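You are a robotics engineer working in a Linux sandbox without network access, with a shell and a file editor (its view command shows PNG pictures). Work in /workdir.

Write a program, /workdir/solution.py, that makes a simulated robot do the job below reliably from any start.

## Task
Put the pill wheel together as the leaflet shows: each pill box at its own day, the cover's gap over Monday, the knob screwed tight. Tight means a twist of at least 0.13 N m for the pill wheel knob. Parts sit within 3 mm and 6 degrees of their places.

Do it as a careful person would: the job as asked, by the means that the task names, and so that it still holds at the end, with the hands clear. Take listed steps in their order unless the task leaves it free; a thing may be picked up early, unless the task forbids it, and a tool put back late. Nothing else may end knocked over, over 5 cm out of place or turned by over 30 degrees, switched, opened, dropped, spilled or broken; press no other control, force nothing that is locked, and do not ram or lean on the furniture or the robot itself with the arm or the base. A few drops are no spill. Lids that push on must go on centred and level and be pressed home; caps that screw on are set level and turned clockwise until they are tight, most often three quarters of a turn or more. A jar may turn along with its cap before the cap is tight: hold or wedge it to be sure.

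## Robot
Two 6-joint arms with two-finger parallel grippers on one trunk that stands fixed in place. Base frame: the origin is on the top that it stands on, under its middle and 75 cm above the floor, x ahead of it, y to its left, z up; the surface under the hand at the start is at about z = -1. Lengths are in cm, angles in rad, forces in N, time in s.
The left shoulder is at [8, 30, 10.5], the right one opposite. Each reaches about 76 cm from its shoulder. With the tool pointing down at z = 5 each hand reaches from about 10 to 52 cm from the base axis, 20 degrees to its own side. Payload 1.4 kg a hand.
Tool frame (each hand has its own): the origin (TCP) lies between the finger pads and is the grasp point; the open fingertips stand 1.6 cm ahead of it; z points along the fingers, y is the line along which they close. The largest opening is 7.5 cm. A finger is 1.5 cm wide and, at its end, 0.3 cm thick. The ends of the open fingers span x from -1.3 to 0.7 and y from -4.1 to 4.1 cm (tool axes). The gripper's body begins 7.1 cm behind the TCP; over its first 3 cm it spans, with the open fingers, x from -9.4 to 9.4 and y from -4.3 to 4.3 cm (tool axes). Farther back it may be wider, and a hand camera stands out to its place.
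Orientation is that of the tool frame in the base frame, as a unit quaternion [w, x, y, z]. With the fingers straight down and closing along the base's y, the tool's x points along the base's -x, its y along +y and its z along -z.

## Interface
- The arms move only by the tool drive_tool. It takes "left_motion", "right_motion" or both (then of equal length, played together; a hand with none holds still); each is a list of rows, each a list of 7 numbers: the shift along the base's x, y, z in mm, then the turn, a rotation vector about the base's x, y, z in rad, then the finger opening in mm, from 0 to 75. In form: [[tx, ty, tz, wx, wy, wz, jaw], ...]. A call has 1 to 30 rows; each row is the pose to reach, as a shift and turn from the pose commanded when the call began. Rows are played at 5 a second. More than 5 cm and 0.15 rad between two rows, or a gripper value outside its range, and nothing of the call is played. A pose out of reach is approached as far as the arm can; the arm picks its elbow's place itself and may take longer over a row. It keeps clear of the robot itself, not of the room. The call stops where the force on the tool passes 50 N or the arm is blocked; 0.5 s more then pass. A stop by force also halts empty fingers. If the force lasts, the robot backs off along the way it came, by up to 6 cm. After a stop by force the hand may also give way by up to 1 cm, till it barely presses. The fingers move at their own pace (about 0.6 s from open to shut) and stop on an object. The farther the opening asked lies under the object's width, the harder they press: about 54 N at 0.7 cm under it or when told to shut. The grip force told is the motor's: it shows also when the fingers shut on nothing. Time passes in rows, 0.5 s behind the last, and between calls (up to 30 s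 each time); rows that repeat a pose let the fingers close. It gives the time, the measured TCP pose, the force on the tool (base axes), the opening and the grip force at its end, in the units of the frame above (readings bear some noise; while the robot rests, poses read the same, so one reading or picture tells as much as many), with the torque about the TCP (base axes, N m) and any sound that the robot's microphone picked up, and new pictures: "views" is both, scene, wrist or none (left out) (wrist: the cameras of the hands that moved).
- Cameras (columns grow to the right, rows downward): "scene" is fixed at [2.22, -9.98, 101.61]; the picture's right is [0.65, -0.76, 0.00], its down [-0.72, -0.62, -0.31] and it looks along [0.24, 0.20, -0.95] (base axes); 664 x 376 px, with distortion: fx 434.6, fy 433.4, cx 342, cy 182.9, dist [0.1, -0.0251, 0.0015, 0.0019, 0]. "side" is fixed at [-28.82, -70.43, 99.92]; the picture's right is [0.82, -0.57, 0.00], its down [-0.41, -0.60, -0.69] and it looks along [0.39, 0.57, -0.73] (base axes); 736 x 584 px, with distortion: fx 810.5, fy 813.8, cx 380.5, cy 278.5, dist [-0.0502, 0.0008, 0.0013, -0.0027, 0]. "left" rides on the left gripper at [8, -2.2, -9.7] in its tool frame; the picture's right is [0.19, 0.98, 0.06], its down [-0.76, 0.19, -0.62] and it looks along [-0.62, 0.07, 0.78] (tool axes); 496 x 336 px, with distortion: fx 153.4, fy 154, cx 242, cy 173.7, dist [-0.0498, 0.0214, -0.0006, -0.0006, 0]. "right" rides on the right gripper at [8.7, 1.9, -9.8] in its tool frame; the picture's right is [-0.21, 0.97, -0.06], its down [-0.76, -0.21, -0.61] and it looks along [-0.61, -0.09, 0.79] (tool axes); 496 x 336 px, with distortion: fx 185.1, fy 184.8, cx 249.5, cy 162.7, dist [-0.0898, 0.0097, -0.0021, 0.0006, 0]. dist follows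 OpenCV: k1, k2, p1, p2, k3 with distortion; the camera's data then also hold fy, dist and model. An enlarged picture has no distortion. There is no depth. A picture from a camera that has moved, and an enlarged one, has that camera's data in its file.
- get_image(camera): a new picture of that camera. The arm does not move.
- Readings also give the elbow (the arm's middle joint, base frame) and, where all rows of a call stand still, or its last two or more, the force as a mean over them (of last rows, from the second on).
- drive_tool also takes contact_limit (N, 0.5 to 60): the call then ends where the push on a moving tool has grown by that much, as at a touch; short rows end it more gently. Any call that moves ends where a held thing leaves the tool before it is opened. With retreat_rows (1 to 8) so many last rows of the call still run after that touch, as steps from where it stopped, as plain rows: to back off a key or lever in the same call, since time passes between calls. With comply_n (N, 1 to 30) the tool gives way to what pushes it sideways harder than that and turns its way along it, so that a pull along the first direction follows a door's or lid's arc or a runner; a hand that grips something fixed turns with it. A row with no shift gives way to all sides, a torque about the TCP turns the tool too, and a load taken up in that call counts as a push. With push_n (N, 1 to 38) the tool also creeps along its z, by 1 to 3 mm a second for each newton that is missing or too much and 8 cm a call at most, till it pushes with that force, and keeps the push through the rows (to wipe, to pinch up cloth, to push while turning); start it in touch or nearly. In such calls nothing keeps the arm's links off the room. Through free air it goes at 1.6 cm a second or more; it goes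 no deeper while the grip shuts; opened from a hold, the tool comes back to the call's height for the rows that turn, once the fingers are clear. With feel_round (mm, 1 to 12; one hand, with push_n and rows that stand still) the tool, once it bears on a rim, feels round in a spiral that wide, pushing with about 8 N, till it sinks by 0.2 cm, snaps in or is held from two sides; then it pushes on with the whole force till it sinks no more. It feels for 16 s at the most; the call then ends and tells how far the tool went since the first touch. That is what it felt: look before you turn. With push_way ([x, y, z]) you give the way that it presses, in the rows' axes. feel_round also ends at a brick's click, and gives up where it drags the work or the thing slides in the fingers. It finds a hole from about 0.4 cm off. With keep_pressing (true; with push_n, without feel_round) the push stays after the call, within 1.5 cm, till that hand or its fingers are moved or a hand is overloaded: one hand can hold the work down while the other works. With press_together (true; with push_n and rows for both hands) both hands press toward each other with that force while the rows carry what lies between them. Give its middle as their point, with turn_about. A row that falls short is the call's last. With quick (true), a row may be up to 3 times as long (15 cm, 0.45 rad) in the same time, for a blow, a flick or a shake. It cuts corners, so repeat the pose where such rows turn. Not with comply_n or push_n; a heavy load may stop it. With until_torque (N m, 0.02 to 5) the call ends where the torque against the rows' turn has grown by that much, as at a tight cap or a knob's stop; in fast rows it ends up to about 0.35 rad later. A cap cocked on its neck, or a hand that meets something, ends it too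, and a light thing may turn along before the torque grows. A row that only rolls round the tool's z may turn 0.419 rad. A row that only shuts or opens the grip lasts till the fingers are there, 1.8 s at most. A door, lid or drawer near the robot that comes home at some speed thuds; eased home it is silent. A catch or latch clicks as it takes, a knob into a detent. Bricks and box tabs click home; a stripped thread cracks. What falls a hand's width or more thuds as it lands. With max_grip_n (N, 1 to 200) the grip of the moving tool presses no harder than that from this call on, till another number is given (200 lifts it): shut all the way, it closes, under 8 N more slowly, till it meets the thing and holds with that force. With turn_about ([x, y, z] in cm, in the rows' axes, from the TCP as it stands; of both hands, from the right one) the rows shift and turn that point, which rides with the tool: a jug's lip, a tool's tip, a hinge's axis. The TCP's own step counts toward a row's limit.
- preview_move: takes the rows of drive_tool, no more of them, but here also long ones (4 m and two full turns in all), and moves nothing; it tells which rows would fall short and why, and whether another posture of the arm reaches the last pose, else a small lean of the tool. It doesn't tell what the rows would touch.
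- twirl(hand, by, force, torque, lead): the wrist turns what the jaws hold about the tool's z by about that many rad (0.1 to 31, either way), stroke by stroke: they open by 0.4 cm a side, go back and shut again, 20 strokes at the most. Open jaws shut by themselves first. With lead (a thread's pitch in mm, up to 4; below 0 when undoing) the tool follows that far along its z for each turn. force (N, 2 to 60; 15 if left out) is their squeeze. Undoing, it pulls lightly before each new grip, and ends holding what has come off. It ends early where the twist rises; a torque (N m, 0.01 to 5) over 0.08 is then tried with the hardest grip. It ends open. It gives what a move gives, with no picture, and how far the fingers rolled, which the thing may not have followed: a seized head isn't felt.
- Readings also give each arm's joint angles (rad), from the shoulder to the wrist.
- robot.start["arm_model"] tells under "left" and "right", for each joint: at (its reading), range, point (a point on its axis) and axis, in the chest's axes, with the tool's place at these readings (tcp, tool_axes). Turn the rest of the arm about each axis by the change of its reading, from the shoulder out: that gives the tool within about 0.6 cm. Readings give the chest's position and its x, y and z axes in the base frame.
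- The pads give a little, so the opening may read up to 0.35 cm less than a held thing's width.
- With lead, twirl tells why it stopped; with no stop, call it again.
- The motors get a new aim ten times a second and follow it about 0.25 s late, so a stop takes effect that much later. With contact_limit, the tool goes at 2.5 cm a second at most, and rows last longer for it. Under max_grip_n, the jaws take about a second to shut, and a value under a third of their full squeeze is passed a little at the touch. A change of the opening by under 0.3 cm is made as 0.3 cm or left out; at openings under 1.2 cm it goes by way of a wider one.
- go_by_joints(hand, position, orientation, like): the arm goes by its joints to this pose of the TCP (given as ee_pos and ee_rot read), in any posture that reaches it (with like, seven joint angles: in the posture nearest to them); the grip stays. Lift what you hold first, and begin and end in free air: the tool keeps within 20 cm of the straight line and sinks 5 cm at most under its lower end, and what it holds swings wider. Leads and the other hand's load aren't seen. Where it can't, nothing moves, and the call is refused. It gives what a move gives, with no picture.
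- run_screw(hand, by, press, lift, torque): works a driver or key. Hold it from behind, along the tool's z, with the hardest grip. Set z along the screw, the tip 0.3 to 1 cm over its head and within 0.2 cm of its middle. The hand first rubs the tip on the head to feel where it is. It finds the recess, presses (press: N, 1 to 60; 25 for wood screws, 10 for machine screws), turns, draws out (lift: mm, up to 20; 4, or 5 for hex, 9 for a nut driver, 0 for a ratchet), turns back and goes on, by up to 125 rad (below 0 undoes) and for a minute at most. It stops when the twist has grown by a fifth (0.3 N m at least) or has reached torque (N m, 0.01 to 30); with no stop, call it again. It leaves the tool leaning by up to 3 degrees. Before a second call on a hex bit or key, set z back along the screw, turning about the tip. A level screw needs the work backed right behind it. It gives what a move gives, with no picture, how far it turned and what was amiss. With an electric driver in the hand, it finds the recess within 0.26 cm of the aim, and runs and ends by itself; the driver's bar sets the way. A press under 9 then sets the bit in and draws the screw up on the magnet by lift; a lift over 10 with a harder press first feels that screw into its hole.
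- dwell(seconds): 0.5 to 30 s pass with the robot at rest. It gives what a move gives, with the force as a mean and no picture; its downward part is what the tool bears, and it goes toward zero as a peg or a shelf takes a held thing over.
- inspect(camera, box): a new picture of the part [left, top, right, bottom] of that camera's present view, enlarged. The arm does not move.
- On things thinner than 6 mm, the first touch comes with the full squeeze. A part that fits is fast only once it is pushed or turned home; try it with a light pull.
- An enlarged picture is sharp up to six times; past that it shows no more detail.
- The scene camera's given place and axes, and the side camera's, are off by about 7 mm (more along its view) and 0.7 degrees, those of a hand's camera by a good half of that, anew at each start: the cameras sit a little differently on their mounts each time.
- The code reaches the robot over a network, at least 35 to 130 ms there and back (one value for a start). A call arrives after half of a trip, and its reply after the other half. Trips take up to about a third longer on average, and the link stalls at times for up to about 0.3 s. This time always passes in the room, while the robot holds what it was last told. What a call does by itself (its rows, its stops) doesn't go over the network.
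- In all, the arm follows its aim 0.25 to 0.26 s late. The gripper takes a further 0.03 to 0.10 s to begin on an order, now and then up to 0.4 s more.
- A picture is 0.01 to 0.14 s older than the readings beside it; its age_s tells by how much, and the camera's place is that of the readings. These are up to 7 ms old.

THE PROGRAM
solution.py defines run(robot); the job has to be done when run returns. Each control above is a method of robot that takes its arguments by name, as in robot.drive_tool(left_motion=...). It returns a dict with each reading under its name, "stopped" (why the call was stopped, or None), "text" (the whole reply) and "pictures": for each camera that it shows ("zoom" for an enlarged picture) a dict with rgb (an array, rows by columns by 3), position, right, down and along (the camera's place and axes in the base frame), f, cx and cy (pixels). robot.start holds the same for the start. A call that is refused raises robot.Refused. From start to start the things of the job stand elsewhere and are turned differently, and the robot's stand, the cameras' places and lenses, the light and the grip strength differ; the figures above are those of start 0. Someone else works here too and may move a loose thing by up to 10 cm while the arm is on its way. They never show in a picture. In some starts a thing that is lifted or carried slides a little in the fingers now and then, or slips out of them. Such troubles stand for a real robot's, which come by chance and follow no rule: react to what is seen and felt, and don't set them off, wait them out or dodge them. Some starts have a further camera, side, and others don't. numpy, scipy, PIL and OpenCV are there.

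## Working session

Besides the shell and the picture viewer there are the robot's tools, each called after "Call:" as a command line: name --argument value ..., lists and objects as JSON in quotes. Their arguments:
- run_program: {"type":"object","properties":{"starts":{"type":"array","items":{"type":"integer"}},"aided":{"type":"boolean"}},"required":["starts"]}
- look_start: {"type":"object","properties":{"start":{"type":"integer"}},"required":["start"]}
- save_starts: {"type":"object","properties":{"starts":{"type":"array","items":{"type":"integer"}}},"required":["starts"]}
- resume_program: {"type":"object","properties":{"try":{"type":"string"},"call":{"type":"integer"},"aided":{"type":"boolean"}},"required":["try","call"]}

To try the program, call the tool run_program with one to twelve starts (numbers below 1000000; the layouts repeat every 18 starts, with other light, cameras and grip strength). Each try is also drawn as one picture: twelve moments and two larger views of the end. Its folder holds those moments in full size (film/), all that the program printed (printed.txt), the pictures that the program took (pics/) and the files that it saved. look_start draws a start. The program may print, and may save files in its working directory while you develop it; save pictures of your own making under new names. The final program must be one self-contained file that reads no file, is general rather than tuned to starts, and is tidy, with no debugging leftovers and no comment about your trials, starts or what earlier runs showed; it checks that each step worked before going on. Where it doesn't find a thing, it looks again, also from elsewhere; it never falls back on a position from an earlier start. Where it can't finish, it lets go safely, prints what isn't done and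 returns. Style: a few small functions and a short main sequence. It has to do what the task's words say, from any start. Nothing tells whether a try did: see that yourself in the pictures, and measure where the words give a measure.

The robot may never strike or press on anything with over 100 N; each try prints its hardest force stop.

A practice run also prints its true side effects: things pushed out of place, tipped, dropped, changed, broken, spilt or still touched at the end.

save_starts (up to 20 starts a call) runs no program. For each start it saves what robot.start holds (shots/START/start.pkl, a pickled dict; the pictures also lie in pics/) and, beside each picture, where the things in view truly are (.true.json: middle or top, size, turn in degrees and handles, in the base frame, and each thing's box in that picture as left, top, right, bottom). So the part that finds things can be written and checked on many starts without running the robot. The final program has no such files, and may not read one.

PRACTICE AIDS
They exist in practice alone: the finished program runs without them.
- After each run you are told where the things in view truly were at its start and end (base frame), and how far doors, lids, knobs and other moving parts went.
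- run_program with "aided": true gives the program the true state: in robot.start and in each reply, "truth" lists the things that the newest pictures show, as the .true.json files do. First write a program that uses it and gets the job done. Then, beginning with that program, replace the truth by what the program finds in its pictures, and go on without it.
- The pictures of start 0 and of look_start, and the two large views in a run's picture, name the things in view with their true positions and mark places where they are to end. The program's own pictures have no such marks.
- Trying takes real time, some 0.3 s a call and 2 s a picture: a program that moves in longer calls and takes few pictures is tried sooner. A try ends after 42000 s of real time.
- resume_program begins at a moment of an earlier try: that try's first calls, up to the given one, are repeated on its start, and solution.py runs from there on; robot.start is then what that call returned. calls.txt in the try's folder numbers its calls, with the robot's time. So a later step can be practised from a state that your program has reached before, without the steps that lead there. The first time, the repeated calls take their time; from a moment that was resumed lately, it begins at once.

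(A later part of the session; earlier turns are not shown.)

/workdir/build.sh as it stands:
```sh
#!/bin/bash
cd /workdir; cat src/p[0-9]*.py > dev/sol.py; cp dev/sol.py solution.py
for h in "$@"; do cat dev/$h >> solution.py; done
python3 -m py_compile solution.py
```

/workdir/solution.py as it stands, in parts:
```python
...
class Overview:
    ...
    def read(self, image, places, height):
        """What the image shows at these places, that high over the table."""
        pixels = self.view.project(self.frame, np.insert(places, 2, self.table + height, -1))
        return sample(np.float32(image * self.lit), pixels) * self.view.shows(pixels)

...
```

```bash
cd /workdir && cat src/p3_arm.py src/p4_bench.py
```

```text
# ---------------------------------------------------------------- an arm

HOVER = 4.0  # height from which a hand comes down to a part
SLOW = 0.12  # share of the full pace
LAG = np.array([7, 20, 15, 11, 9, 9]) / 1000  # about how far friction holds each joint behind its aim


def damped(slopes, errors):
    """For each posture, the joint steps that best take its error away."""
    return np.linalg.solve(slopes @ slopes.swapaxes(1, 2) + 0.2 * np.eye(6), slopes @ errors[..., None])[..., 0]


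class Arm(Eye):
    """Kinematics, hand camera and friction-compensated motion of one arm."""

    JOINTS = [0, 1, 3, 4, 5, 6]

    def __init__(self, robot, name):
        super().__init__(robot, name)
        model, chest = robot.start["arm_model"][name], np.array(robot.start["chest position"])
        self.zero, self.range, self.points, axes = (
            np.array(model[key])[self.JOINTS] for key in ("at", "range", "point", "axis"))
        self.points += chest
        self.axes = axes / norm(axes, axis=1, keepdims=True)
        self.home = pose(model["tcp"] + chest, Rotation.from_matrix(np.transpose(model["tool_axes"])).as_rotvec())
        self.foot = self.points[0, :2]
        self.bias = np.zeros(6)  # true joint angles less their readings
        self.lag = np.array([-LAG, LAG])  # going down, going up
        self.take(robot.start)
        self.aim, self.jaw = self.q, 7.5
        self.mount = inv(self.tool) @ self.lens.pose
        self.load = self.hold = None  # the part in the fingers, and its pose in the tool's frame

    def take(self, reply):
        """Takes over a reply; the joint angles are refined by the pose read with them."""
        w, *xyz = reply[self.name + "_ee_rot"]
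        read = pose(reply[self.name + "_ee_pos"], Rotation.from_quat([*xyz, w]).as_rotvec())
        angles = np.array(reply[self.name + "_joint angles"])[self.JOINTS]
        tool, places, axes = self.chain(angles)
        weights = np.repeat([0.04, 0.6], 3)
        slopes = np.c_[np.cross(axes, tool[:3, 3] - places), axes] * weights
        self.reading = angles + np.linalg.solve(slopes @ slopes.T + np.eye(6), slopes @ (difference(read, tool) * weights))
        self.gap, self.reply = reply[self.name + "_finger_gap"], reply

    @property
    def q(self):
        return self.reading + self.bias

    @property
    def tool(self):
        return self.chain(self.q)[0]

    @property
    def camera(self):
        return self.tool @ self.mount

    def chain(self, q):
        """The tool's pose, and each joint's place and axis, for one or many postures."""
        frame, places, axes = np.broadcast_to(np.eye(4), (*q.shape[:-1], 4, 4)), [], []
        for angle, point, axis in zip(np.moveaxis(q - self.zero, -1, 0), self.points, self.axes):
            places.append(frame[..., :3, :3] @ point + frame[..., :3, 3])
            axes.append(frame[..., :3, :3] @ axis)
            screw = np.zeros((4, 4))
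            screw[:3, :3], screw[:3, 3] = np.cross(np.eye(3), axis), np.cross(point, axis)
            angle = np.asarray(angle)[..., None, None]
            frame = frame @ (np.eye(4) + np.sin(angle) * screw + (1 - np.cos(angle)) * (screw @ screw))
        return frame @ self.home, np.stack(places, -2), np.stack(axes, -2)

    def solve(self, goals, seed=None, margin=0.06):
        """Postures nearest to the goals, position first, and whether each goal is reached."""
        low, high = self.range.T + self.bias + [[margin], [-margin]]
        low[2] = 0.48 + margin  # short of a straight elbow
        q = np.zeros((len(goals), 6)) + ([0, 0.5, 1.4, 1.2, np.pi / 2, 0] if seed is None else seed)
        if seed is None:
            bearing = np.angle((goals[:, :2, 3] - self.foot) @ (1, 1j))
            roll = np.angle(goals[:, :2, 1] @ (1, 1j) * np.exp(-1j * (bearing + np.pi / 2)))
            q[:, 0], q[:, 5] = bearing * self.axes[0, 2], roll * self.axes[5, 2]
        weights = np.array([1, 1, 1, 4, 4, 4])
        for _ in range(12):
            tool, places, axes = self.chain(q)
            error = difference(goals, tool) * weights
            slopes = np.concatenate([np.cross(axes, tool[:, None, :3, 3] - places), axes], 2) * weights
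            step = damped(slopes, error)
            slopes[((q <= low) & (step < 0)) | ((q >= high) & (step > 0))] = 0
            step = damped(slopes, error)
            q = np.clip(q + step / np.maximum(1, abs(step).max(1, keepdims=True) / 0.5), low, high)
        return q, norm(error, axis=1) < 0.03

    def posture(self, goal):
        return self.solve(goal[None], self.q)[0][0]

    def between(self, a, b, pace=1.0):
        """Postures from a to b that lie a row apart."""
        tools = self.chain(np.linspace(a, b, 9))[0]
        steps = difference(tools[1:], tools[:-1])
        rows = 8 * max(norm(steps[:, :3], axis=1).max() / 4, norm(steps[:, 3:], axis=1).max() / 0.14)
        return list(np.linspace(a, b, 2 + int(rows / pace))[1:])

    def motion(self, aims):
        steps = difference(self.chain(aims)[0], self.chain(self.aim)[0]) * (10, 10, 10, 1, 1, 1)
        return {self.name + "_motion": np.c_[steps, np.full(len(aims), 10 * self.jaw)].tolist()}

    def keeps_clear(self, goal):
        """Whether the tool can come down to a pose without the arm meeting the robot's body."""
        above, there = self.solve(np.array([raised(goal, HOVER), goal]))[0] - self.bias
        aims = np.array([*np.linspace(self.aim, above + LAG, 12), there + LAG, there - LAG])
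        return "body" not in self.robot.preview_move(**self.motion(aims))["text"]

    def drive(self, aims, **options):
        """Sends the motors through these aims, given as joint readings."""
        for first in range(0, len(aims), 21):
            part = np.array(aims[first:first + 21])
            self.take(self.robot.drive_tool(**self.motion(part), views="none", **options))
            self.aim = part[-1]
            stopped = self.reply["stopped"] or next((key for key in self.reply if "out of reach" in key), None)
            if stopped:
                self.aim = self.reading
                self.load = None if "left the tool" in stopped else self.load
                raise Setback(f"the {self.name} arm was stopped: {stopped}")

    def follow(self, postures, pace=1.0):
        """Goes through the postures, each joint led by as much as its friction holds it back."""
        aims, here = [self.aim], self.reading
        for goal in np.asarray(postures) - self.bias:
            way = goal - here
            lead = np.where(abs(way) < 0.0008, self.lag.mean(0), np.where(way > 0, self.lag[1], self.lag[0]))
            for row in self.between(here, goal, pace):
                aims += self.between(aims[-1], row + lead)
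            here = goal
        self.drive(aims[1:] + aims[-1:] * 2)

    def feel_friction(self):
        """Turns all joints to and fro in free air, to find how far they trail and where the motors aim.

        A stop of either arm shifts the aims of both.
        """
        start, leads, self.lag = self.q, [], np.array([-LAG, LAG])
        for step in (-0.05, 0):
            self.follow([start + step], 3 * SLOW)
            leads.append(self.aim - self.reading)
        error = np.mean(leads, 0)
        self.aim, self.lag = self.aim - error, leads - error

    def settle(self, target, learning):
        """Goes slowly to a posture in free air, and learns from how far each joint falls short."""
        way = target - self.q
        self.follow([target], SLOW)
        short = np.clip((target - self.q) * np.sign(way), -0.03, 0.005) * (abs(way) > 0.001)
        self.lag[(way > 0).astype(int), np.arange(6)] += learning * short * np.sign(way)
        self.lag = np.clip(self.lag, -2 * LAG, 2 * LAG)

    def move(self, goal, within=None):
        """Goes slowly to a nearby pose; in free air it corrects till it is `within` that many cm."""
        target = self.posture(goal)
        if not within:
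            return self.follow([target], SLOW)
        for _ in range(4):
            self.settle(target, 0.35)
            if norm(difference(self.chain(target)[0], self.tool) * (1, 1, 0.8, 6, 6, 12)) < within:
                return

    def reach_for(self, point):
        """The posture that brings the load to a point by the shoulder and the wrist's two bends alone."""
        q, joints = self.q, [1, 3, 4]
        for _ in range(3):
            tool, places, axes = self.chain(q)
            load = (tool @ self.hold)[:3, 3]
            q[joints] += np.linalg.solve(np.cross(axes[joints], load - places[joints]).T, point - load)
        return q

    def trim(self, point):
        """Bends the wrist till the shoulder alone would lower the load onto the point."""
        for slack in np.linspace(0.0014, 0.003, 10):
            way = (self.reach_for(point) - self.q) * (0, 0, 0, 1, 1, 0)
            way[abs(way) < slack] = 0
            if not way.any():
                return
            self.settle(self.q + way, 0.5)

    def set_jaw(self, opening, force=20):
        self.jaw = float(np.clip(opening, 0, 7.5))
        self.drive([self.aim] * 4, max_grip_n=force)

    def screens(self):
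        fingers = [finger_sections(self.gap, side, 0.12) for side in (1, -1)]
        bodies = [np.vstack(pair) for finger in fingers for pair in zip(finger, finger[1:])]
        return [apply(inv(self.mount), body) for body in bodies + [prism(rectangle(-9.4, 0.8, -5, 5), -6.5, -10)]]

    def outline(self, q, gap):
        """Points on the forearm, the wrist, the camera and the fingers, for each posture and opening."""
        tool, places, _ = self.chain(q)
        wrist = apply(tool, [(-4.4, 0, -16.6)])[:, 0]
        motors = np.stack([wrist, places[:, 3], wrist + 1.9 * (places[:, 4] - wrist)], 1)
        points = [np.linspace(places[:, 2], places[:, 3], 9, axis=1),
                  (motors[:, :, None] + prism(arc(4.0)[::8], -2.5)).reshape(len(q), 18, 3),
                  apply(tool @ self.mount, list(product((-1.5, 1.5), (-1.5, 1.5), (-2.6, 0.2))))]
        for side in (1, -1):
            sections = finger_sections(0, side)
            finger = np.vstack([a + (b - a) * t for a, b in zip(sections, sections[1:]) for t in (0, 0.25, 0.5, 0.75)])
            points.append(apply(tool, finger) + side * np.reshape(gap, (-1, 1, 1)) / 2 * tool[:, None, :3, 1])
        return np.concatenate(points, 1)


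# ---------------------------------------------------------------- the workplace

CELL, CORNER, GRID = 0.2, np.array([-40.0, -100.0]), (1000, 750)  # maps of the table; rows go along y
ASIDE = 1.9  # the bearing of a parked arm
SLIDE = 1.5  # room kept under a carried part, in case it slides in the fingers


def cells(points):
    return (np.asarray(points)[..., :2] - CORNER) / CELL


class Bench:
    """The arms, and what is known of the things on the table."""

    def __init__(self, robot):
        self.robot = robot
        self.arms = [Arm(robot, "left"), Arm(robot, "right")]
        self.boxes = [Part(f"{day} box", "box", colour) for day, colour in DAYS.items()]
        self.cover, self.knob = Part("cover", "cover", TEAL), Part("knob", "knob", TEAL)
        self.parts = [*self.boxes, self.cover, self.knob]
        self.scene = Eye(robot, "scene")
        self.table, self.scale, self.white = -0.5, 0.97, WHITE
        self.wheel = self.leaflet = self.overview = None
        self.ground = [arm.foot for arm in self.arms]  # places known to lie on the table
        self.calibrated = False

    def seat(self, part):
        """Where a part belongs, in the wheel's frame."""
        if part.kind == "box":
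            return yawed(-self.boxes.index(part) * SECTOR) @ pose(self.scale * np.array([BOX_RADIUS, 0, FLOOR]))
        return pose((0, 0, self.scale * (SHOULDER + (HUB_HEIGHT if part is self.knob else 0))))

    def body(self, part):
        return part.shape * self.scale

    def extent(self, part):
        return COVER_DISC * self.scale if part is self.cover else self.body(part)

    def offset(self, part):
        """Where a part was last seen, in the frame of its seat."""
        return inv(self.wheel @ self.seat(part)) @ part.pose

    def wheel_bodies(self, but=None):
        seated = [part for part in self.parts if part.seated and part is not but]
        return [body * self.scale for body in WHEEL_BODIES] + [apply(self.seat(p), 1.03 * self.body(p)) for p in seated]

    def loose(self, but=None):
        held = [arm.load for arm in self.arms]
        return [part for part in self.parts if part.pose is not None and not part.seated and part not in (but, *held)]

    def missing(self):
        return [part for part in self.parts if part.pose is None]

    def lean(self, part):
        """How far a part may be tipped where it rests."""
        return 0.15 if part.fallen or part.pose[2, 3] > self.table + 0.8 else 0.01


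class Relief:
    """A height map of everything that the mover, an arm, must keep clear of; away from the work, that is the room."""

    def __init__(self, bench, mover=None, but=None):
        bodies = [prism(arc(6.5), 70)] + [prism(arc(6.0) + arm.foot, 15) for arm in bench.arms]
        bodies += [prism(rectangle(-4.2, 4.2, -10.5, 10.5) + arm.foot, 2.5) for arm in bench.arms]
        bodies += [prism(arc(11.5) + arm.foot, 45) for arm in bench.arms if mover not in (None, arm)]
        bodies += [apply(part.pose, bench.body(part)) for part in bench.loose(but)]
        if bench.cover.seated:
            bodies.append(apply(bench.wheel @ bench.seat(bench.cover), COVER_DISC * bench.scale))
        elif bench.cover in bench.loose(but):
            bodies.append(apply(bench.cover.pose, COVER_DISC * bench.scale))
        if bench.wheel is not None:
            bodies += [apply(bench.wheel, body) for body in (PLATE * bench.scale, *bench.wheel_bodies(but))]
        if bench.leaflet is not None:
            bodies += [apply(bench.leaflet, layer) for layer in LEAFLET]
        bodies += [prism(arc(34) + arm.foot, bench.table) for arm in bench.arms]
        bodies.append(prism(np.vstack([arc(22) + place for place in bench.ground]), bench.table))
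        heights = np.full(GRID, 70, np.float32)
        for body in sorted(bodies, key=lambda body: body[:, 2].max()):
            cv2.fillConvexPoly(heights, cv2.convexHull(np.rint(cells(body)).astype(np.int32)), body[:, 2].max())
        self.layers = np.array([cv2.dilate(heights, cv2.getStructuringElement(cv2.MORPH_ELLIPSE, (size, size))) + above
                                for size, above in ((1, 0.0), (7, 0.3), (19, 1.0))])

    def heights(self, points, layer=0):
        column, row = np.moveaxis(np.clip(np.rint(cells(points)).astype(int), 0, np.array(GRID[::-1]) - 1), -1, 0)
        return self.layers[layer, row, column]

    def crowding(self, points):
        """A price for each set of points that grows as they come near to things or into them."""
        return (20, 3, 1) @ (self.heights(points, slice(None)) - points[..., 2]).max(-1).clip(0, 1.5)


def travel(bench, arm, target):
    """Goes to a posture by the shortest way that clears everything, rising and drawing in as needed."""
    relief, ends = Relief(bench, arm), np.array([arm.q, target])
    tools = arm.chain(ends)[0]
    outward = tools[:, :2, 3] - arm.foot
    ways = []
    for height, reach in product((0, 7, 9, 11, 13, 15, 19, 24), (90, 36, 26, 17)):
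        goals = tools.copy()
        goals[:, 2, 3] = np.maximum(goals[:, 2, 3], bench.table + height)
        lifted = arm.solve(goals, ends)[0]
        goals[:, :2, 3] = arm.foot + outward * np.minimum(1, reach / norm(outward, axis=1, keepdims=True))
        drawn = arm.solve(goals, lifted)[0]
        way = np.array([ends[0], lifted[0], *drawn, lifted[1], ends[1]])
        postures = np.linspace(way[:-1], way[1:], 40, axis=1).reshape(-1, 6)
        points = arm.outline(postures, max(arm.gap, arm.jaw))
        if arm.load:
            load = np.vstack([bench.extent(arm.load) * (share, share, 1) for share in (1, 0.7, 0.35)])
            points = np.concatenate([points, apply(raised(arm.chain(postures)[0], -SLIDE) @ arm.hold, load)], 1)
        steps = norm(np.diff(points, axis=0), axis=2).max(1)
        ways.append((steps @ (1 + 4 * relief.crowding(points[1:])), way))
    way = min(ways, key=lambda entry: entry[0])[1]
    arm.follow([b for a, b in zip(way[:-2], way[1:-1]) if min(abs(b - a).max(), abs(b - target).max()) > 0.02] + [target])


def park(bench, arm, bearing=ASIDE, roll=0.0):
    """Folds the arm and swings it out to its own side."""
    outward = np.sign(arm.foot[1]) * arm.axes[:, 2]
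    target = np.array([bearing * outward[0], -0.3, 1.9, 1.4, np.pi / 2, roll * outward[5]])
    if abs(target - arm.q).max() > 0.15:
        travel(bench, arm, target)


def approach(bench, arm, goal):
    for other in bench.arms:
        if other is not arm:
            park(bench, other)
    travel(bench, arm, arm.solve(goal[None])[0][0])


# ---------------------------------------------------------------- measuring with the hand cameras

def measure(eye, guess, extent, outlines, bodies, reach, spread, turns):
    """Fits one of a thing's outlines near `guess` in a new picture; `bodies` are those that may hide it, in its frame."""
    view = eye.look(apply(guess, np.vstack([extent + step for step in (reach + 0.3) * np.r_[np.eye(3), -np.eye(3)]])))
    screens = eye.screens()

    def model(edges, frame):
        return edges(view, frame), screens + [apply(frame, body) for body in bodies]

    frame, share = best_fit(view, inv(eye.camera) @ guess, [partial(model, edges) for edges in outlines], reach, spread, turns)
    return eye.camera @ frame, share


def see_wheel(bench, eye, reach=1.0, least=0.5):
    days = [day for day, box in enumerate(bench.boxes) if not box.seated]
    bodies = bench.wheel_bodies()
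    bodies += [apply(inv(bench.wheel) @ arm.tool @ arm.hold, 1.05 * bench.body(arm.load)) for arm in bench.arms if arm.load]
    found, share = measure(eye, bench.wheel, PLATE * bench.scale, [lambda _, frame: wheel_edges(bench.scale, frame, days)],
                           bodies, reach, (1, 1, 1, 0.03, 0.03, 0.1), (0, -0.08, 0.08))
    if share < least:
        raise Setback("the wheel is not where it was")
    bench.wheel = found


def match(bench, eye, part, guess, reach=1.2, lean=0.01, swing=0.12):
    """Measures a part that may lie within `reach` of the guess, tipped and turned by about `lean` and `swing`.

    Gives the share of its edges that were found, or 0 if it is not there.
    """
    bodies = [apply(other.pose, bench.body(other)) for other in bench.loose(part)]
    bodies += [apply(bench.wheel, body) for body in bench.wheel_bodies(part)]
    swing, step = {"box": (swing, 0.12), "cover": (np.pi, 0.06), "knob": (0.32, 0.16)}[part.kind]
    turns = np.arange(-swing, swing + 0.01, step)
    # The sides of a box may take on the table's colour, so that only its lid stands out.
    shapes = [part.shape, LID] if part.kind == "box" and not part.fallen else [part.shape]
    found, share = measure(eye, guess, bench.extent(part), [partial(part_edges, part, shape, bench.scale) for shape in shapes],
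                           [apply(inv(guess), body) for body in bodies], reach, (0.5, 0.5, 0.3, lean, lean, 0.2), turns)
    if share < (0.68 if part.fallen else 0.55):
        return 0
    part.pose = found
    return share


def see_part(bench, eye, part, guess, reach=1.2, lean=0.01):
    if not match(bench, eye, part, guess, reach, lean):
        raise Setback(f"the {part.name} is not where it should be")


def see_load(bench, arm):
    """Measures how the part sits in the fingers."""
    see_part(bench, arm, arm.load, arm.tool @ arm.hold, 0.8, 0.03)
    arm.hold = inv(arm.tool) @ arm.load.pose


def on_seat(bench, eye, part):
    """Looks for a part where it belongs; tells whether it is there or thereabouts."""
    return match(bench, eye, part, bench.wheel @ bench.seat(part), 0.6, 0.03) > 0


def find_mount(arm):
    """Corrects the hand camera's place on the tool by the open fingers' tips; tells whether they were seen."""
    edges = finger_edges(arm.gap)
    view = arm.look(apply(arm.tool, prism(rectangle(-2, 2, -5.5, 5.5), -1, 2.5)))
    frame, share = best_fit(view, inv(arm.mount), [lambda _: (edges, [])], 2.0, (0.4, 0.4, 0.4, 1e-4, 1e-4, 0.003))
    if share > 0.7:
        arm.mount = inv(frame)
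    return share > 0.7


def gaze(bench, arm, swing, height):
    """A tool pose from which the hand camera sees the whole wheel past the fingers."""
    offset = bench.wheel[:2, 3] - arm.foot
    back = max(11.0, norm(offset) - 32)
    sight = yawed(np.arctan2(*offset[::-1]) + 0.4 * swing, bench.wheel[:3, 3]) @ pose(
        (-back, 0, height), (0, np.pi - np.arctan2(back, height), 0))
    return sight @ yawed(-swing) @ pose(turn=(0, 0.25, 0)) @ pose(-arm.mount[:3, 3])


def catch_sight(bench, arm):
    """Measures the wheel with a hand camera that may be turned from where it is read; tells whether it did."""
    wheel = bench.wheel
    for turn in prism(np.vstack([(0, 0), arc(0.08)[::8]]), 0):
        bench.wheel = arm.camera @ pose(turn=turn) @ inv(arm.camera) @ wheel
        with suppress(Setback):
            see_wheel(bench, arm, 4.0, 0.75)
            return True
    bench.wheel = wheel
    return False


def sight_wheel(bench):
    """Views of the wheel, each as the index of the camera, the joint readings and the pose in the camera's frame."""
    wheel, sightings = bench.wheel, []
    for index, arm in enumerate(bench.arms):
        mounted = False
        for swing, height in ((0.8, 24), (0, 28), (-0.8, 24), (0.2, 22), (0.7, 27), (-0.2, 26), (-0.6, 28)):
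            approach(bench, arm, gaze(bench, arm, swing, height))
            mounted = mounted or find_mount(arm)
            if catch_sight(bench, arm):
                sightings.append((index, arm.reading, inv(arm.camera) @ bench.wheel))
            if mounted and sum(entry[0] == index for entry in sightings) >= 4:
                break
        else:
            raise Setback(f"the {arm.name} hand's camera does not find the wheel or the fingers")
        bench.wheel = wheel
        park(bench, arm)
    if bench.overview.eye is bench.scene:
        see_wheel(bench, bench.scene)
        sightings.append((2, None, inv(bench.scene.camera) @ bench.wheel))
    return sightings


def calibrate(bench):
    """Finds the errors of joints and cameras, the table's height and the kit's scale from views of the wheel."""
    sightings, tips = sight_wheel(bench), pose((0, 0, 1))
    spread = [0.03] * 12 + ([0.06] * 3 + [0.005] * 3) * 2 + [0.45, 0.45, 0.8] + [0.007] * 3 + [3, 3, 0.5, 0.1, 0.05]
    noise = [[0.07] * 3 + [0.004] * 3] * 2 + [[0.05, 0.05, 0.3, 1, 1, 0.004]]

    def unpack(x):
        mounts = [tips @ pose(m[:3], m[3:]) @ inv(tips) @ arm.mount for m, arm in zip(x[12:24].reshape(2, 6), bench.arms)]
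        mounts.append(bench.scene.mount @ pose(x[24:27], x[27:30]))
        wheel = yawed(yaw_of(bench.wheel) + x[33], x[30:33] + (*bench.wheel[:2, 3], bench.table))
        return x[:12].reshape(2, 6), mounts, wheel, 1 + x[34]

    def misses(x):
        biases, mounts, wheel, growth = unpack(x)
        rows = [x / spread]
        for index, reading, seen in sightings:
            stand = np.eye(4) if reading is None else bench.arms[index].chain(reading + biases[index])[0]
            miss = difference(inv(stand @ mounts[index]) @ wheel, seen) - np.r_[(growth - 1) * seen[:3, 3], 0, 0, 0]
            rows.append(miss / noise[index])
        return np.concatenate(rows)

    result = least_squares(misses, np.zeros(35), loss="soft_l1", f_scale=2)
    if abs(result.fun).max() > 8:
        raise Setback("the views of the wheel disagree")
    biases, mounts, bench.wheel, growth = unpack(result.x)
    bench.table, bench.scale, bench.scene.mount = bench.wheel[2, 3], bench.scale * growth, mounts[2]
    for arm, bias, mount in zip(bench.arms, biases, mounts):
        arm.bias, arm.mount = bias, mount
    bench.calibrated = True
```

```bash
cd /workdir && cat src/p5_survey.py src/p6_plan.py
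```

```text
# ---------------------------------------------------------------- finding the things

def tint(rgb, white=WHITE):
    """Hue and saturation, as the angle and the length of a complex number."""
    balanced = np.divide(rgb, white) + 0.01
    return balanced @ np.exp(2j * np.pi * np.arange(3) / 3) / balanced.max(-1)


class Overview:
    """All that a camera sees of the table, in which things are spotted by their colours."""

    STEP = 0.4
    PLACES = np.dstack(np.meshgrid(np.arange(-10, 85, STEP), np.arange(-90, 90, STEP)))

    def __init__(self, bench, eye):
        self.eye, self.view, self.frame, self.table = eye, eye.look(), inv(eye.camera), bench.table
        wood = self.colour([(x, y, self.table) for x in range(10, 50) for y in range(-45, 46)])
        self.tints, self.lit = tint(self.view.rgb, bench.white), np.float32(self.view.rgb.max(2) > 0.3 * wood.max())
        unlike_wood = abs(self.tints - tint(wood, bench.white))
        self.wood = unlike_wood < 0.1
        self.white = abs(self.tints) < np.minimum(unlike_wood, 0.2)

    def colour(self, points):
        pixels = self.view.project(self.frame, points)
        shown = sample(self.view.rgb, pixels[None])[0][self.view.shows(pixels)]
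        return np.median(shown if len(shown) else [WHITE], 0)

    def coloured(self, colour, shift, strength):
        """An image of how well each pixel matches a colour whose hue is shifted and whose saturation is scaled."""
        ratio = np.log(self.tints / (strength * tint(colour)) + 1e-9)
        return np.exp(-np.hypot(ratio.real / 0.6, (ratio.imag - shift) / 0.35) ** 4) * ~self.wood

    def read(self, image, places, height):
        """What the image shows at these places, that high over the table."""
        pixels = self.view.project(self.frame, np.insert(places, 2, self.table + height, -1))
        return sample(np.float32(image * self.lit), pixels) * self.view.shows(pixels)

    def blank(self, frame, body):
        if frame is not None:
            outline = cv2.convexHull(self.view.project(self.frame @ frame, body).astype(np.int32))
            cv2.fillConvexPoly(self.lit, outline, 0)

    def search(self, marks, frames):
        """Slides marks, each (points, height, image, weight), over the table; gives the best score and frame."""
        charts = [weight / len(points) * self.read(image, self.PLACES, height) for points, height, image, weight in marks]
        tries = []
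        for frame in frames:
            score = sum(np.roll(chart, -step, (1, 0)) for chart, mark in zip(charts, marks)
                        for step in np.rint(mark[0] @ frame[:2, :2].T / self.STEP).astype(int))
            _, best, _, cell = cv2.minMaxLoc(cv2.blur(score, (3, 3)))
            tries.append((best, pose((*self.PLACES[cell[::-1]], self.table)) @ frame))
        return max(tries, key=lambda entry: entry[0])


def spot_leaflet(overview):
    across, sides = np.linspace(-19, 19, 9), np.array([-1, 1])
    marks = [(np.c_[np.full(9, x), across], z, overview.white, weight) for x, z, weight in ((-0.8, 0, -0.5), (0.4, 0.8, 0.5))]
    marks += [(np.c_[np.full(2, LEAFLET_LEAN * z), half * sides], z, overview.white, weight / 3)
              for z in (2, 8, 14) for half, weight in ((20.3, 0.5), (21.7, -0.5))]
    return overview.search(marks, [yawed(turn) @ np.diag([1, width, 1, 1])
                                   for turn in np.arange(-1.1, 1.1, 0.04) for width in np.arange(0.92, 1.1, 0.04)])


def spot_wheel(overview):
    marks = [(arc(8.65, -day * SECTOR - 0.15, -day * SECTOR + 0.15, 3), FLOOR, overview.coloured(colour, 0, 0.6), 0.1)
             for day, colour in enumerate(DAYS.values())]
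    marks += [(LABEL_GAPS, FLOOR, overview.white, 0.3), (1.22 * LABEL_GAPS, FLOOR, overview.white, -0.3)]
    return overview.search(marks, [yawed(turn) @ np.diag([size, size, 1, 1])
                                   for turn in np.arange(0, 2 * np.pi, 0.1) for size in (0.91, 0.97, 1.03)])


def spot_part(bench, overview, part, image):
    """Spots a patch of the part's size in an image of where its colour shows."""
    size, *around = {"box": (1.6, 4.2), "cover": (1.4, 3.0, 4.5), "knob": (1.1, 2.8)}[part.kind]
    rings = [(size, image, 1), (around[0], overview.wood, 0.2)] + [(radius, image, -1.5) for radius in around]
    height = 0.8 * bench.body(part)[:, 2].max()
    score, spot = overview.search([(arc(r * bench.scale)[::3], height, *rest) for r, *rest in rings], [np.eye(4)])
    return score, raised(spot, height)


def spot_parts(bench, overview):
    """The score and the place of each part; the boxes' hues may be off by a shared shift, the knob's by its own."""
    shifts, tries = np.linspace(-0.3, 0.3, 7), []
    knob = np.max([overview.coloured(TEAL, shift, 0.9) for shift in shifts], 0)
    for shift in shifts:
        images = np.array([overview.coloured(colour, shift, 0.85) for colour in DAYS.values()])
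        images = [*images * (images == images.max(0)), overview.white, knob]
        tries.append({part: spot_part(bench, overview, part, image) for part, image in zip(bench.parts, images)})
    return max(tries, key=lambda spots: sum(score for score, _ in spots.values()))


def lowered(eye, frame, height):
    """The level frame at that height which lies on the same line of sight, and how much farther away it is."""
    lens = eye.camera[:3, 3]
    stretch = (height - lens[2]) / (frame[2, 3] - lens[2])
    return yawed(yaw_of(frame), lens + stretch * (frame[:3, 3] - lens)), stretch


def overviews(bench):
    """From the scene camera, with the arms out of its way; then, as the arms swing round, from the hands too."""
    for bearing, roll in (ASIDE, 0), (2.5, 0), (1.0, 0), (0.2, 0), (-0.6, 0), (-0.6, 1.5), (0.2, 1.5), (1.0, 1.5):
        for arm in bench.arms:
            park(bench, arm, bearing, roll)
        for eye in [bench.scene, *bench.arms] if bearing < 1.5 else [bench.scene]:
            yield Overview(bench, eye)


def find_leaflet(bench):
    for overview in overviews(bench):
        score, frame = spot_leaflet(overview)
        if score > 0.55:
            bench.leaflet = frame
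            return


def monday(bench, overview):
    """The wheel's frame, turned by whole days till the labels have their days' hues."""
    label = prism(arc(8.62, -0.17, 0.17, 15), FLOOR) * bench.scale
    frames = [bench.wheel @ yawed(-day * SECTOR) for day in range(7)]
    seen = tint([overview.colour(apply(frame, label)) for frame in frames], bench.white)
    errors = [np.angle(np.roll(seen, -day) / tint(list(DAYS.values()))) for day in range(7)]
    return frames[np.cos(errors).sum(1).argmax()]


def find_wheel(bench):
    for overview in overviews(bench):
        overview.blank(bench.leaflet, np.vstack(LEAFLET))
        score, frame = spot_wheel(overview)
        if score < 0.35:
            continue
        bench.scale = bench.scale if bench.calibrated else norm(frame[:, 0])
        bench.wheel = yawed(yaw_of(frame), frame[:3, 3])
        with suppress(Setback):
            see_wheel(bench, overview.eye)
            bench.white = overview.colour(apply(bench.wheel, prism(LABEL_GAPS, FLOOR) * bench.scale))
            bench.wheel, stretch = lowered(overview.eye, monday(bench, overview), bench.table)
            bench.scale *= 1 if bench.calibrated else stretch
            bench.ground += list(bench.wheel[:2, 3] + LABEL_GAPS)
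            bench.overview = overview
            return
    raise Setback("the wheel is nowhere in sight")


def lid_end(bench, eye, box):
    """1 where the seam of the lid shows at the end that the box's shape has it at, and -1 at the other."""
    view, frame = eye.look(apply(box.pose, bench.body(box))), inv(eye.camera) @ box.pose
    bottom, top = np.split(bench.body(box), 2)
    lines = along(bottom)[0][:, None] + np.linspace(0.1, 0.9, 50)[:, None] * (top[0] - bottom[0])
    lines = lines[~hidden(apply(frame, lines[:, 25]), [apply(frame, bench.body(box))])]
    profile = sample(view.rgb, view.project(frame, lines)).sum((0, 2))
    crease = abs(np.diff(gaussian_filter1d(profile, 1), 2))
    return 1 if crease[-14:-2].sum() > crease[2:14].sum() else -1


def find_part(bench, overview, part, spot):
    """Measures a part that was spotted on the table or on the wheel; a box may have fallen on its side."""
    height, support = spot[2, 3] - bench.table, np.median(Relief(bench).heights(spot[:2, 3] + arc(1.3)))
    support = support if support < bench.table + POST else bench.table
    guess = raised(lowered(overview.eye, spot, support + height)[0], -height)
    fits = []
    for side, fallen in [(0, 0), (0, 1), (1, 1), (2, 1)] if part.kind == "box" else [(0, 0)]:
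        candidate = replace(part, pose=guess, side=side, fallen=fallen)
        fits.append((match(bench, overview.eye, candidate, guess, 0.8, bench.lean(candidate), np.pi), candidate))
        if fits[-1][0] > 0.75:
            break
    share, best = max(fits, key=lambda entry: entry[0])
    if share:
        part.pose, part.side = lowered(overview.eye, best.pose, support)[0], best.side
        part.fallen = best.fallen and lid_end(bench, overview.eye, best)
        bench.ground.append(part.pose[:2, 3])


def find_parts(bench, parts, views):
    """Finds these parts anew, and any that are missing; a spot that proves to be something else gives way to the next."""
    for part in parts:
        part.pose, part.fallen = None, 0
    for overview in views:
        overview.blank(bench.leaflet, np.vstack(LEAFLET))
        for _ in range(3):
            spots = spot_parts(bench, overview)
            for part in bench.missing():
                score, spot = spots[part]
                if score >= max(0.4, *(rival for rival, place in spots.values() if norm(place - spot) < 3)):
                    find_part(bench, overview, part, spot)
                if part.pose is None and not (part.tried and on_seat(bench, overview.eye, part)):
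                    overview.blank(spot, prism(arc(3), 0))
            if not bench.missing():
                return

# ---------------------------------------------------------------- choosing a hand, a grasp and a way

@dataclass
class Grasp:
    pose: np.ndarray  # of the tool, in the part's frame
    width: float
    price: float
    final: bool  # whether the part can be seated with it


def grasps(bench, part):
    """Grasps from above, upright or leaning about the line along which the fingers close."""
    if part.fallen:  # from the bottom to the lid
        lines, tips = [((0, 0), np.pi / 2, BOX_HEIGHT, True)], 2.4
    elif part.kind == "box":  # from the inner side to the arc, or from a flank to the corner opposite
        slant = np.pi / 2 + SECTOR / 2
        lines = [((0, 0), 0, 4.32, True)]
        lines += [((0.25, -0.55 * side), side * slant, 5.4, False) for side in (1, -1)]
        tips = BOX_HEIGHT * bench.scale - 1.35
    else:
        width, count = (4.14, 8) if part is bench.cover else (3.35, 4)
        lines = [((0, 0), step * np.pi / count, width, True) for step in range(count)]
        tips = 0.55
    found = []
    for (middle, line, width, final), flip, lean in product(lines, (1, -1), np.radians(range(-50, 51, 10))):
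        tool = yawed(line + flip * np.pi / 2, (*np.multiply(middle, bench.scale), 0)) @ pose(turn=(0, np.pi + lean, 0))
        # The inner finger is a wedge that has to fit between the neighbouring boxes.
        tool = tool @ pose((0.47 + 0.8 * lean if final and part.kind == "box" else 0, 0, -0.8))
        tool = raised(tool, tips - apply(tool, finger_sections(0, 1)[0])[:, 2].min())
        found.append(Grasp(tool, width * bench.scale, 6 * lean ** 2 + abs(lean) + 2 * (not final), final))
    return found


def prices(bench, arm, part, places, choices, play):
    """For each place of the part and each grasp: the price of having the hand there, by room and by posture."""
    goals = (places[:, None] @ np.array([grasp.pose for grasp in choices])).reshape(-1, 4, 4)
    gaps = np.tile([grasp.width + play for grasp in choices], len(places))
    postures, reached = arm.solve(goals, margin=0.07)
    relief, price = Relief(bench, arm, part), np.full(len(goals), np.inf)
    price[reached] = relief.crowding(arm.outline(postures[reached], gaps[reached]))
    elbow, roll = postures[:, 2], postures[:, 5]
    return (price + 15 * (abs(elbow - 1.63) - 0.8).clip(0) + 0.1 * roll ** 2).reshape(len(places), -1)


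def seating_poses(bench, part):
    """For each way of seating the part, or of standing it up where it has fallen, the poses that it goes through."""
    seat = bench.wheel @ bench.seat(part)
    if part.fallen:
        tipped = pose(turn=(1.1 * part.fallen, 0, 0))
        tipped = raised(tipped, -apply(tipped, bench.body(part))[:, 2].min())
        return np.array(resting_places(bench, part) or [part.pose])[:, None] @ [tipped, tipped @ pose((0, 0, 4.5))]
    if part is bench.knob:
        return np.array([[raised(seat, height) @ yawed(start - turn) for height, turn in ((2.2, 0), (0, 0), (1, 0.8), (1, 1.6))]
                         for start in np.arange(24) * np.pi / 12])
    return np.array([[seat, raised(seat, 3.8 if part is bench.cover else 3.0)]])


def resting_places(bench, part):
    """Free places on the table where the part can be set down to be taken again."""
    radius = 9.5 if part is bench.cover else 6.0
    ground = cv2.convexHull(np.float32(bench.ground))
    spots = np.array([spot for spot in product(range(14, 49, 2), range(-56, 57, 2))
                      if cv2.pointPolygonTest(ground, spot, True) > -2
                      and all(norm(arm.foot - spot) > 20 for arm in bench.arms)], float)
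    discs = spots[:, None] + np.vstack([arc(r) for r in np.arange(0, radius + 0.1, 1)])
    free = Relief(bench, but=part).crowding(np.insert(discs, 2, bench.table + 1.2, -1)) == 0
    spots = spots[free & (bench.overview.read(bench.overview.white, discs, 0).mean(1) < 0.02)]
    wishes = [(26, 0), *(arm.foot + (24, 0) for arm in bench.arms), part.pose[:2, 3]]
    chosen = {norm(spots - wish, axis=1).argmin() for wish in wishes if len(spots)}
    return [yawed(turn * np.pi / 6, (*spots[index], bench.table)) for index in chosen for turn in range(12)]


def first_move(own, there, seated, carry):
    """The first grasp of the cheapest chain of moves to the seat, its price, and the resting place it leads to, if any.

    The prices are: of each grasp as such, of each grasp at each place and at the seat, and of each way between places.
    """
    finishing = there + 2 * own + 4 + seated
    moving = there[:, None] + there + own + 4 + carry[..., None]
    remaining = finishing.min(1)
    for _ in range(3):
        remaining = np.minimum(remaining, (moving.min(2) + remaining).min(1))
    if finishing[0].min() <= remaining[0]:
        return finishing[0].argmin(), remaining[0], None
    place, best = np.unravel_index((moving[0] + remaining[:, None]).argmin(), there.shape)
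    return best, remaining[0], place


def plan(bench, part):
    """The next move of a part: the arm, the grasp, where it goes, and whether that is its seat."""
    if part.pose is None:
        raise Setback(f"the {part.name} is nowhere in sight")
    choices, seatings = grasps(bench, part), seating_poses(bench, part)
    places = np.array([part.pose, *resting_places(bench, part)])
    own = np.array([grasp.price + 1.5 * part.tried.count(index) for index, grasp in enumerate(2 * choices)])
    there = np.hstack([prices(bench, arm, part, places, choices, 1.4) for arm in bench.arms])
    seated = np.hstack([prices(bench, arm, part, seatings.reshape(-1, 4, 4), choices, 0.2) for arm in bench.arms])
    seated = seated.reshape(*seatings.shape[:2], -1).max(1) + np.tile([0 if g.final else np.inf for g in choices], 2)
    carry = 0.02 * norm(places[:, None, :2, 3] - places[:, :2, 3], axis=2)
    while True:
        best, price, place = first_move(own, there, seated.min(0), carry)
        if price == np.inf:
            raise Setback(f"no hand can bring the {part.name} to its seat")
        arm, grasp = bench.arms[best // len(choices)], choices[best % len(choices)]
        if arm.keeps_clear(part.pose @ grasp.pose):
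            part.tried.append(best)
            return arm, grasp, seatings[seated[:, best].argmin(), 0] if place is None else places[place], place is None
        there[0, best] = np.inf


def spare_place(bench, arm):
    """The handiest place to set down what the arm holds."""
    places, grasp = np.array(resting_places(bench, arm.load)), Grasp(inv(arm.hold), arm.gap, 0, False)
    price = prices(bench, arm, arm.load, places, [grasp], 1.4)[:, 0] if len(places) else [np.inf]
    if min(price) == np.inf:
        raise Setback(f"there is no place to set the {arm.load.name} down")
    return places[np.argmin(price)]
```

```bash
cd /workdir && cat src/p7_task.py
```

```text
# ---------------------------------------------------------------- handling the parts

def hover(bench, arm, part, grasp):
    """Looks at the part from close over it; tells whether it lies as the plan took it to."""
    planned = part.pose
    arm.jaw = min(7.5, grasp.width + 1.4)
    approach(bench, arm, raised(planned @ grasp.pose, HOVER))
    if match(bench, arm, part, planned, 1.6, bench.lean(part), 0.24):
        return norm(difference(part.pose, planned) / (2, 2, 2, 0.2, 0.2, 0.2)) < 1
    find_parts(bench, [part], [Overview(bench, arm)])
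    return False


def pick(bench, arm, part, grasp):
    arm.move(raised(part.pose @ grasp.pose, 2.2), within=0.3)
    see_part(bench, arm, part, part.pose, 0.8, bench.lean(part))
    arm.move(part.pose @ grasp.pose, within=0.15)
    grip(arm, part, grasp)
    arm.load, arm.hold = part, inv(arm.tool) @ part.pose
    arm.move(raised(arm.tool, 1.5))
    see_load(bench, arm)


def grip(arm, part, grasp):
    arm.set_jaw(0)
    if abs(arm.gap + 0.1 - grasp.width) > 0.5:
        raise Setback(f"the fingers missed the {part.name}")


def release(arm, play, lift=3.0):
    arm.set_jaw(arm.gap + play)
    arm.load = None
    arm.move(raised(arm.tool, lift))


def set_down(bench, arm, place):
    """Sets the load on the table; if it comes up again on a finger, rocks the hand on the table to pry it off."""
    part, down = arm.load, raised(place, -0.1) @ inv(arm.hold)
    approach(bench, arm, raised(down, 1.6))
    arm.move(down)
    release(arm, 1.2)
    for _ in range(4):
        if match(bench, arm, part, place) > 0.7:
            return
        see_part(bench, arm, part, arm.tool @ arm.hold, lean=0.03)
        for rock in (0, 0.3, -0.3, 0):
            arm.move(raised(down, -abs(rock)) @ pose(turn=(rock, 0, 0)))
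        arm.move(raised(down, 3.0))
    raise Setback(f"the {part.name} clings to a finger")


def stand_up(bench, arm, tipped):
    """Sets a fallen box on an edge of its bottom, and draws the fingers out so that it settles upright."""
    approach(bench, arm, raised(tipped, 2.0) @ inv(arm.hold))
    arm.move(raised(tipped, 0.6) @ inv(arm.hold), within=0.3)
    arm.move(tipped @ inv(arm.hold))
    arm.set_jaw(arm.gap + 1.2)
    arm.load = None
    arm.move(tipped @ pose((0, 0, 4.5)) @ inv(arm.hold))
    find_parts(bench, bench.loose(), overviews(bench))


def check_hold(bench, arm):
    """Measures the load, and makes sure that the fingers will clear the parts round its seat."""
    see_load(bench, arm)
    tips = np.vstack([np.vstack(np.linspace(*finger_sections(arm.gap, side)[:2], 25)) for side in (1, -1)])
    tips = apply(raised(bench.seat(arm.load), 0.2) @ inv(arm.hold), tips)
    for body in bench.wheel_bodies(arm.load):
        planes = ConvexHull(body).equations
        if (tips @ planes[:, :3].T + planes[:, 3]).max(1).min() < 0:
            raise Setback(f"the {arm.load.name} has slid in the fingers")


def lower(bench, arm, mouth):
    """Lines the held part up over a pose on the wheel and lowers it gently; tells how far past that pose it got."""
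    arm.move(bench.wheel @ raised(mouth, 0.6) @ inv(arm.hold), within=0.25)
    check_hold(bench, arm)
    for _ in range(2):
        see_wheel(bench, arm)
        arm.trim((bench.wheel @ mouth)[:3, 3])
    entered, inside = (arm.reach_for((bench.wheel @ raised(mouth, -depth))[:3, 3]) for depth in (0.5, 1.0))
    arm.follow([arm.q + (entered - arm.q) * (0, 1, 0, 0, 0, 0), inside], SLOW / 2)
    see_wheel(bench, arm)
    return -(inv(bench.wheel @ mouth) @ arm.tool @ arm.hold)[2, 3]


def insert(bench, arm, seat, mouth):
    """Lowers the held part till it is past its seat's mouth, trying round about.

    A box comes in from outside, where the gap between its neighbours is wider.
    """
    start = {"box": (1.8, 0, 4.5), "cover": (0, 0, 4.5), "knob": (0, 0, 2.8)}[arm.load.kind]
    approach(bench, arm, bench.wheel @ seat @ pose(start) @ inv(arm.hold))
    check_hold(bench, arm)
    see_wheel(bench, arm, 2.0)
    misjudged = np.zeros(2)
    for attempt in range(8):
        aside = arc(0.05 * np.sqrt(max(0, attempt - 1)), 2.4 * attempt, count=1)[0] + attempt % 2 * misjudged
        depth = lower(bench, arm, seat @ pose((*aside, mouth)))
        if depth > 0.3:
            return
        if depth < -0.8:
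            break
        # It rests on the rim, so any depth that it seems to have is an error along the line of sight.
        sight = (inv(bench.wheel @ seat) @ arm.camera)[:3, 3]
        misjudged = -depth * sight[:2] / sight[2]
        arm.move(raised(arm.tool, 0.7))
    raise Setback(f"the {arm.load.name} does not go into its seat")


def put_in(bench, arm, goal):
    """Puts the held part into its seat; the knob is only set on the stud."""
    part, seat = arm.load, bench.seat(arm.load)
    if part is bench.knob:
        seat = seat @ yawed(yaw_of(inv(bench.wheel) @ goal))
    mouth = (WALL if part.kind == "box" else POST) * bench.scale - seat[2, 3]
    insert(bench, arm, seat, mouth)
    if part is bench.cover:
        arm.move(bench.wheel @ raised(seat, 1.0) @ inv(arm.hold))
        see_load(bench, arm)
        see_wheel(bench, arm)
        arm.move(bench.wheel @ raised(seat, -0.1) @ inv(arm.hold))
    left = arm.tool @ arm.hold
    release(arm, 0.6 if part.kind == "box" else 1.2)
    see_wheel(bench, arm)
    see_part(bench, arm, part, left, lean=0.1)


def in_place(bench, part):
    if part.pose is None or part.fallen:
        return False
    aside, high, tipped, turned = {"box": (0.5, 0.22, 0.13, 0.1), "cover": (0.3, 0.25, 0.05, 0.045),
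                                   "knob": (0.3, 0.9, 0.15, np.inf)}[part.kind]
    offset = bench.offset(part)
    return norm(offset[:2, 3]) < aside and offset[2, 3] < high and tilt_of(offset) < tipped and abs(yaw_of(offset)) < turned


def install(bench, part):
    """Brings a part to its seat, by way of resting places where no single grasp will do."""
    for _ in range(10):
        arm, grasp, goal, final = plan(bench, part)
        if hover(bench, arm, part, grasp) and not in_place(bench, part):
            pick(bench, arm, part, grasp)
            finish = stand_up if part.fallen else put_in
            (finish if final else set_down)(bench, arm, goal)
        part.seated = in_place(bench, part)
        if part.seated:
            return
    raise Setback(f"the {part.name} does not stay in its seat")


def misplaced(bench, parts):
    """Looks over the wheel, and gives those of these parts that do not sit in their places."""
    arm = min(bench.arms, key=lambda arm: norm(arm.foot - bench.wheel[:2, 3]))
    for swing in (0, 0.8):
        if parts:
            approach(bench, arm, gaze(bench, arm, swing, 24))
            see_wheel(bench, arm, 2.0)
            parts = [part for part in parts if not (on_seat(bench, arm, part) and in_place(bench, part))]
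    return parts


def reseat(bench, parts):
    for part in misplaced(bench, parts):
        part.seated = False
    for part in parts:
        if not part.seated:
            install(bench, part)


def stroke(arm, grips, down, twists):
    """Turns the knob step by step, pressing the wheel onto the table; adds to the twists felt, and tells if it's tight."""
    press, stride = 1.2, 1 if down else 3
    for end in range(stride, len(grips), stride):
        arm.follow(arm.solve(raised(grips[end - stride + 1:end + 1], -press), arm.q)[0])
        twist = arm.reply[arm.name + "_torque"][2]
        growth = twist - np.median(twists)
        twists.append(twist)
        if growth > TIGHT:
            arm.follow([arm.q])
            return down
        if down and growth > TIGHT / 2:
            press = 2.2
    arm.follow([arm.posture(grips[-1])])
    return False


def tighten(bench):
    """Screws the knob down in quarter turns, taking it anew for each, till the twist has grown enough."""
    knob, twists = bench.knob, [0.1] * 9
    knob.pose = bench.wheel @ raised(bench.seat(knob), 0.4)
    arm, grasp, goal, _ = plan(bench, knob)

    def on_stud():
        axis = bench.wheel @ raised(bench.seat(knob), max(0, bench.offset(knob)[2, 3]))
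        return axis @ yawed(yaw_of(inv(axis) @ goal))

    # The hand's poses through a stroke, high enough for the fingertips to stay off the cover's hub.
    quarter = np.array([yawed(-turn, (0, 0, 0.4)) @ grasp.pose for turn in np.linspace(0, np.pi / 2, 10)])
    arm.jaw = grasp.width + 1.2
    approach(bench, arm, goal @ grasp.pose)
    for _ in range(40):
        see_wheel(bench, arm, 1.5)
        see_part(bench, arm, knob, on_stud(), 0.8)
        grips = on_stud() @ quarter
        arm.move(grips[0], within=0.2)
        grip(arm, knob, grasp)
        if stroke(arm, grips, bench.offset(knob)[2, 3] < 0.2, twists):
            return
        arm.set_jaw(grasp.width + 1.2)
        arm.follow(arm.solve(grips[::-1], arm.q)[0])
    raise Setback("the knob does not get tight")


def fasten(bench):
    """Tightens the knob; a cover that has turned along is turned back by its hub."""
    cover = bench.cover
    tighten(bench)
    free_hands(bench)
    if misplaced(bench, [cover]):
        arm, grasp, *_ = plan(bench, cover)
        if hover(bench, arm, cover, grasp):
            arm.move(cover.pose @ grasp.pose, within=0.15)
            grip(arm, cover, grasp)
            arm.move(cover.pose @ yawed(-yaw_of(bench.offset(cover))) @ grasp.pose)
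        raise Setback("the cover has turned along with the knob")


# ---------------------------------------------------------------- the job

def free_hands(bench, bearing=ASIDE):
    """Opens fingers that hold nothing loose, and parks both arms, the foremost first."""
    for arm in sorted(bench.arms, key=lambda arm: -arm.tool[0, 3]):
        if arm.jaw == 0 and (arm.load is None or arm.gap < 1):
            release(arm, 1.4)
        park(bench, arm, bearing)


def unload(bench):
    for arm in bench.arms:
        if arm.load:
            set_down(bench, arm, spare_place(bench, arm))


def take_stock(bench):
    """Finds everything anew and sets down what is still held: at the start, and after a setback."""
    free_hands(bench, 0)
    for arm in bench.arms:
        arm.feel_friction()
    find_leaflet(bench)
    find_wheel(bench)
    if not bench.calibrated:
        calibrate(bench)
    find_parts(bench, bench.loose(), overviews(bench))
    unload(bench)


def persist(bench, step):
    """Does a step, taking stock after each setback; tells whether it got done."""
    for attempt in range(10):
        try:
            if attempt and step is not take_stock:
                take_stock(bench)
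            step(bench)
            return True
        except (Setback, bench.robot.Refused) as setback:
            print(f"Looking again: {setback}.")
    return False


def run(robot):
    bench = Bench(robot)
    steps = {"finding the things": take_stock,
             **{f"seating the {box.name}": partial(install, part=box) for box in bench.boxes},
             "checking the boxes": partial(reseat, parts=bench.boxes),
             "putting the cover on": partial(install, part=bench.cover),
             "checking the cover": partial(reseat, parts=[bench.cover]),
             "setting the knob on": partial(install, part=bench.knob),
             "tightening the knob": fasten,
             "clearing the hands": free_hands}
    for done, step in enumerate(steps.values()):
        if not persist(bench, step):
            persist(bench, unload)
            persist(bench, free_hands)
            print("Not done:", ", ".join(list(steps)[done:]))
            return
    print("The pill wheel is put together.")
```

```bash
cd /workdir && ls -d runs/052* && grep -n "cover" runs/052*365*/log.txt | cut -c1-170 | head -60; cat dev/L.sh
```

```text
runs/052_start364
runs/052_start365
runs/052_start366
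runs/052_start367
runs/052_start368
runs/052_start369
runs/052_start370
runs/052_start371
runs/052_start372
runs/052_start373
runs/052_start379
163:[298 497s] PLAN cover right from (39.8 -58.5 0.1) lean (0) w (4.3) to (35.8 -21.2 5.3) True
167:[303 506s] PLAN cover right from (42.9 -66.7 0.1) lean (20) w (4.3) to (35.8 -21.2 5.3) True
179:[329 597s] INSERTED cover 13
181:[331 599s] SETBACK see_part the cover is not where it should be share 0.54
188:[351 653s] PLAN cover right from (26.2 -0.1 0.2) lean (0) w (4.3) to (35.8 -21.2 5.4) True
200:[384 727s] INSERTED cover 21
205:[392 738s] SEATED cover (0.1 0.6 -0.2 -0.6 -0.2 -0.0)
L () 
{ 
    awk -F'[[ ]' -v a=$2 -v b=$3 '$2>=a && $2<=b' runs/$1/log.txt | grep -v "preview\|friction" | cut -c1-${4:-150}
}
```

```bash
cd /workdir && ./build.sh && python3 -m pyflakes solution.py 2>&1 | head; python3 - <<'E'
import ast,re,collections
s=open('solution.py').read()
t=ast.parse(s)
names=[]
for n in ast.walk(t):
    if isinstance(n,(ast.FunctionDef,ast.ClassDef)): names.append(n.name)
for n in t.body:
    if isinstance(n,ast.Assign):
        for x in ast.walk(n.targets[0]):
            if isinstance(x,ast.Name): names.append(x.id)
for n in ast.walk(t):
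    if isinstance(n,ast.Attribute) and isinstance(n.ctx,ast.Store): names.append(n.attr)
for n in set(names):
    if len(re.findall(r'\b'+n+r'\b',s))<2: print('unused',n)
print(max(len(l) for l in s.splitlines()), len(s.splitlines()))
E
grep -n -i "truth\|open(\|debug\|trial\|start [0-9]\|print(" solution.py; grep -h -c "PLAN" runs/052*/log.txt | paste -sd+ | bc
```

```text
python3.13: No module named pyflakes
unused run
128 1459
1439:            print(f"Looking again: {setback}.")
1457:            print("Not done:", ", ".join(list(steps)[done:]))
1459:    print("The pill wheel is put together.")bash: bc: command not found
```

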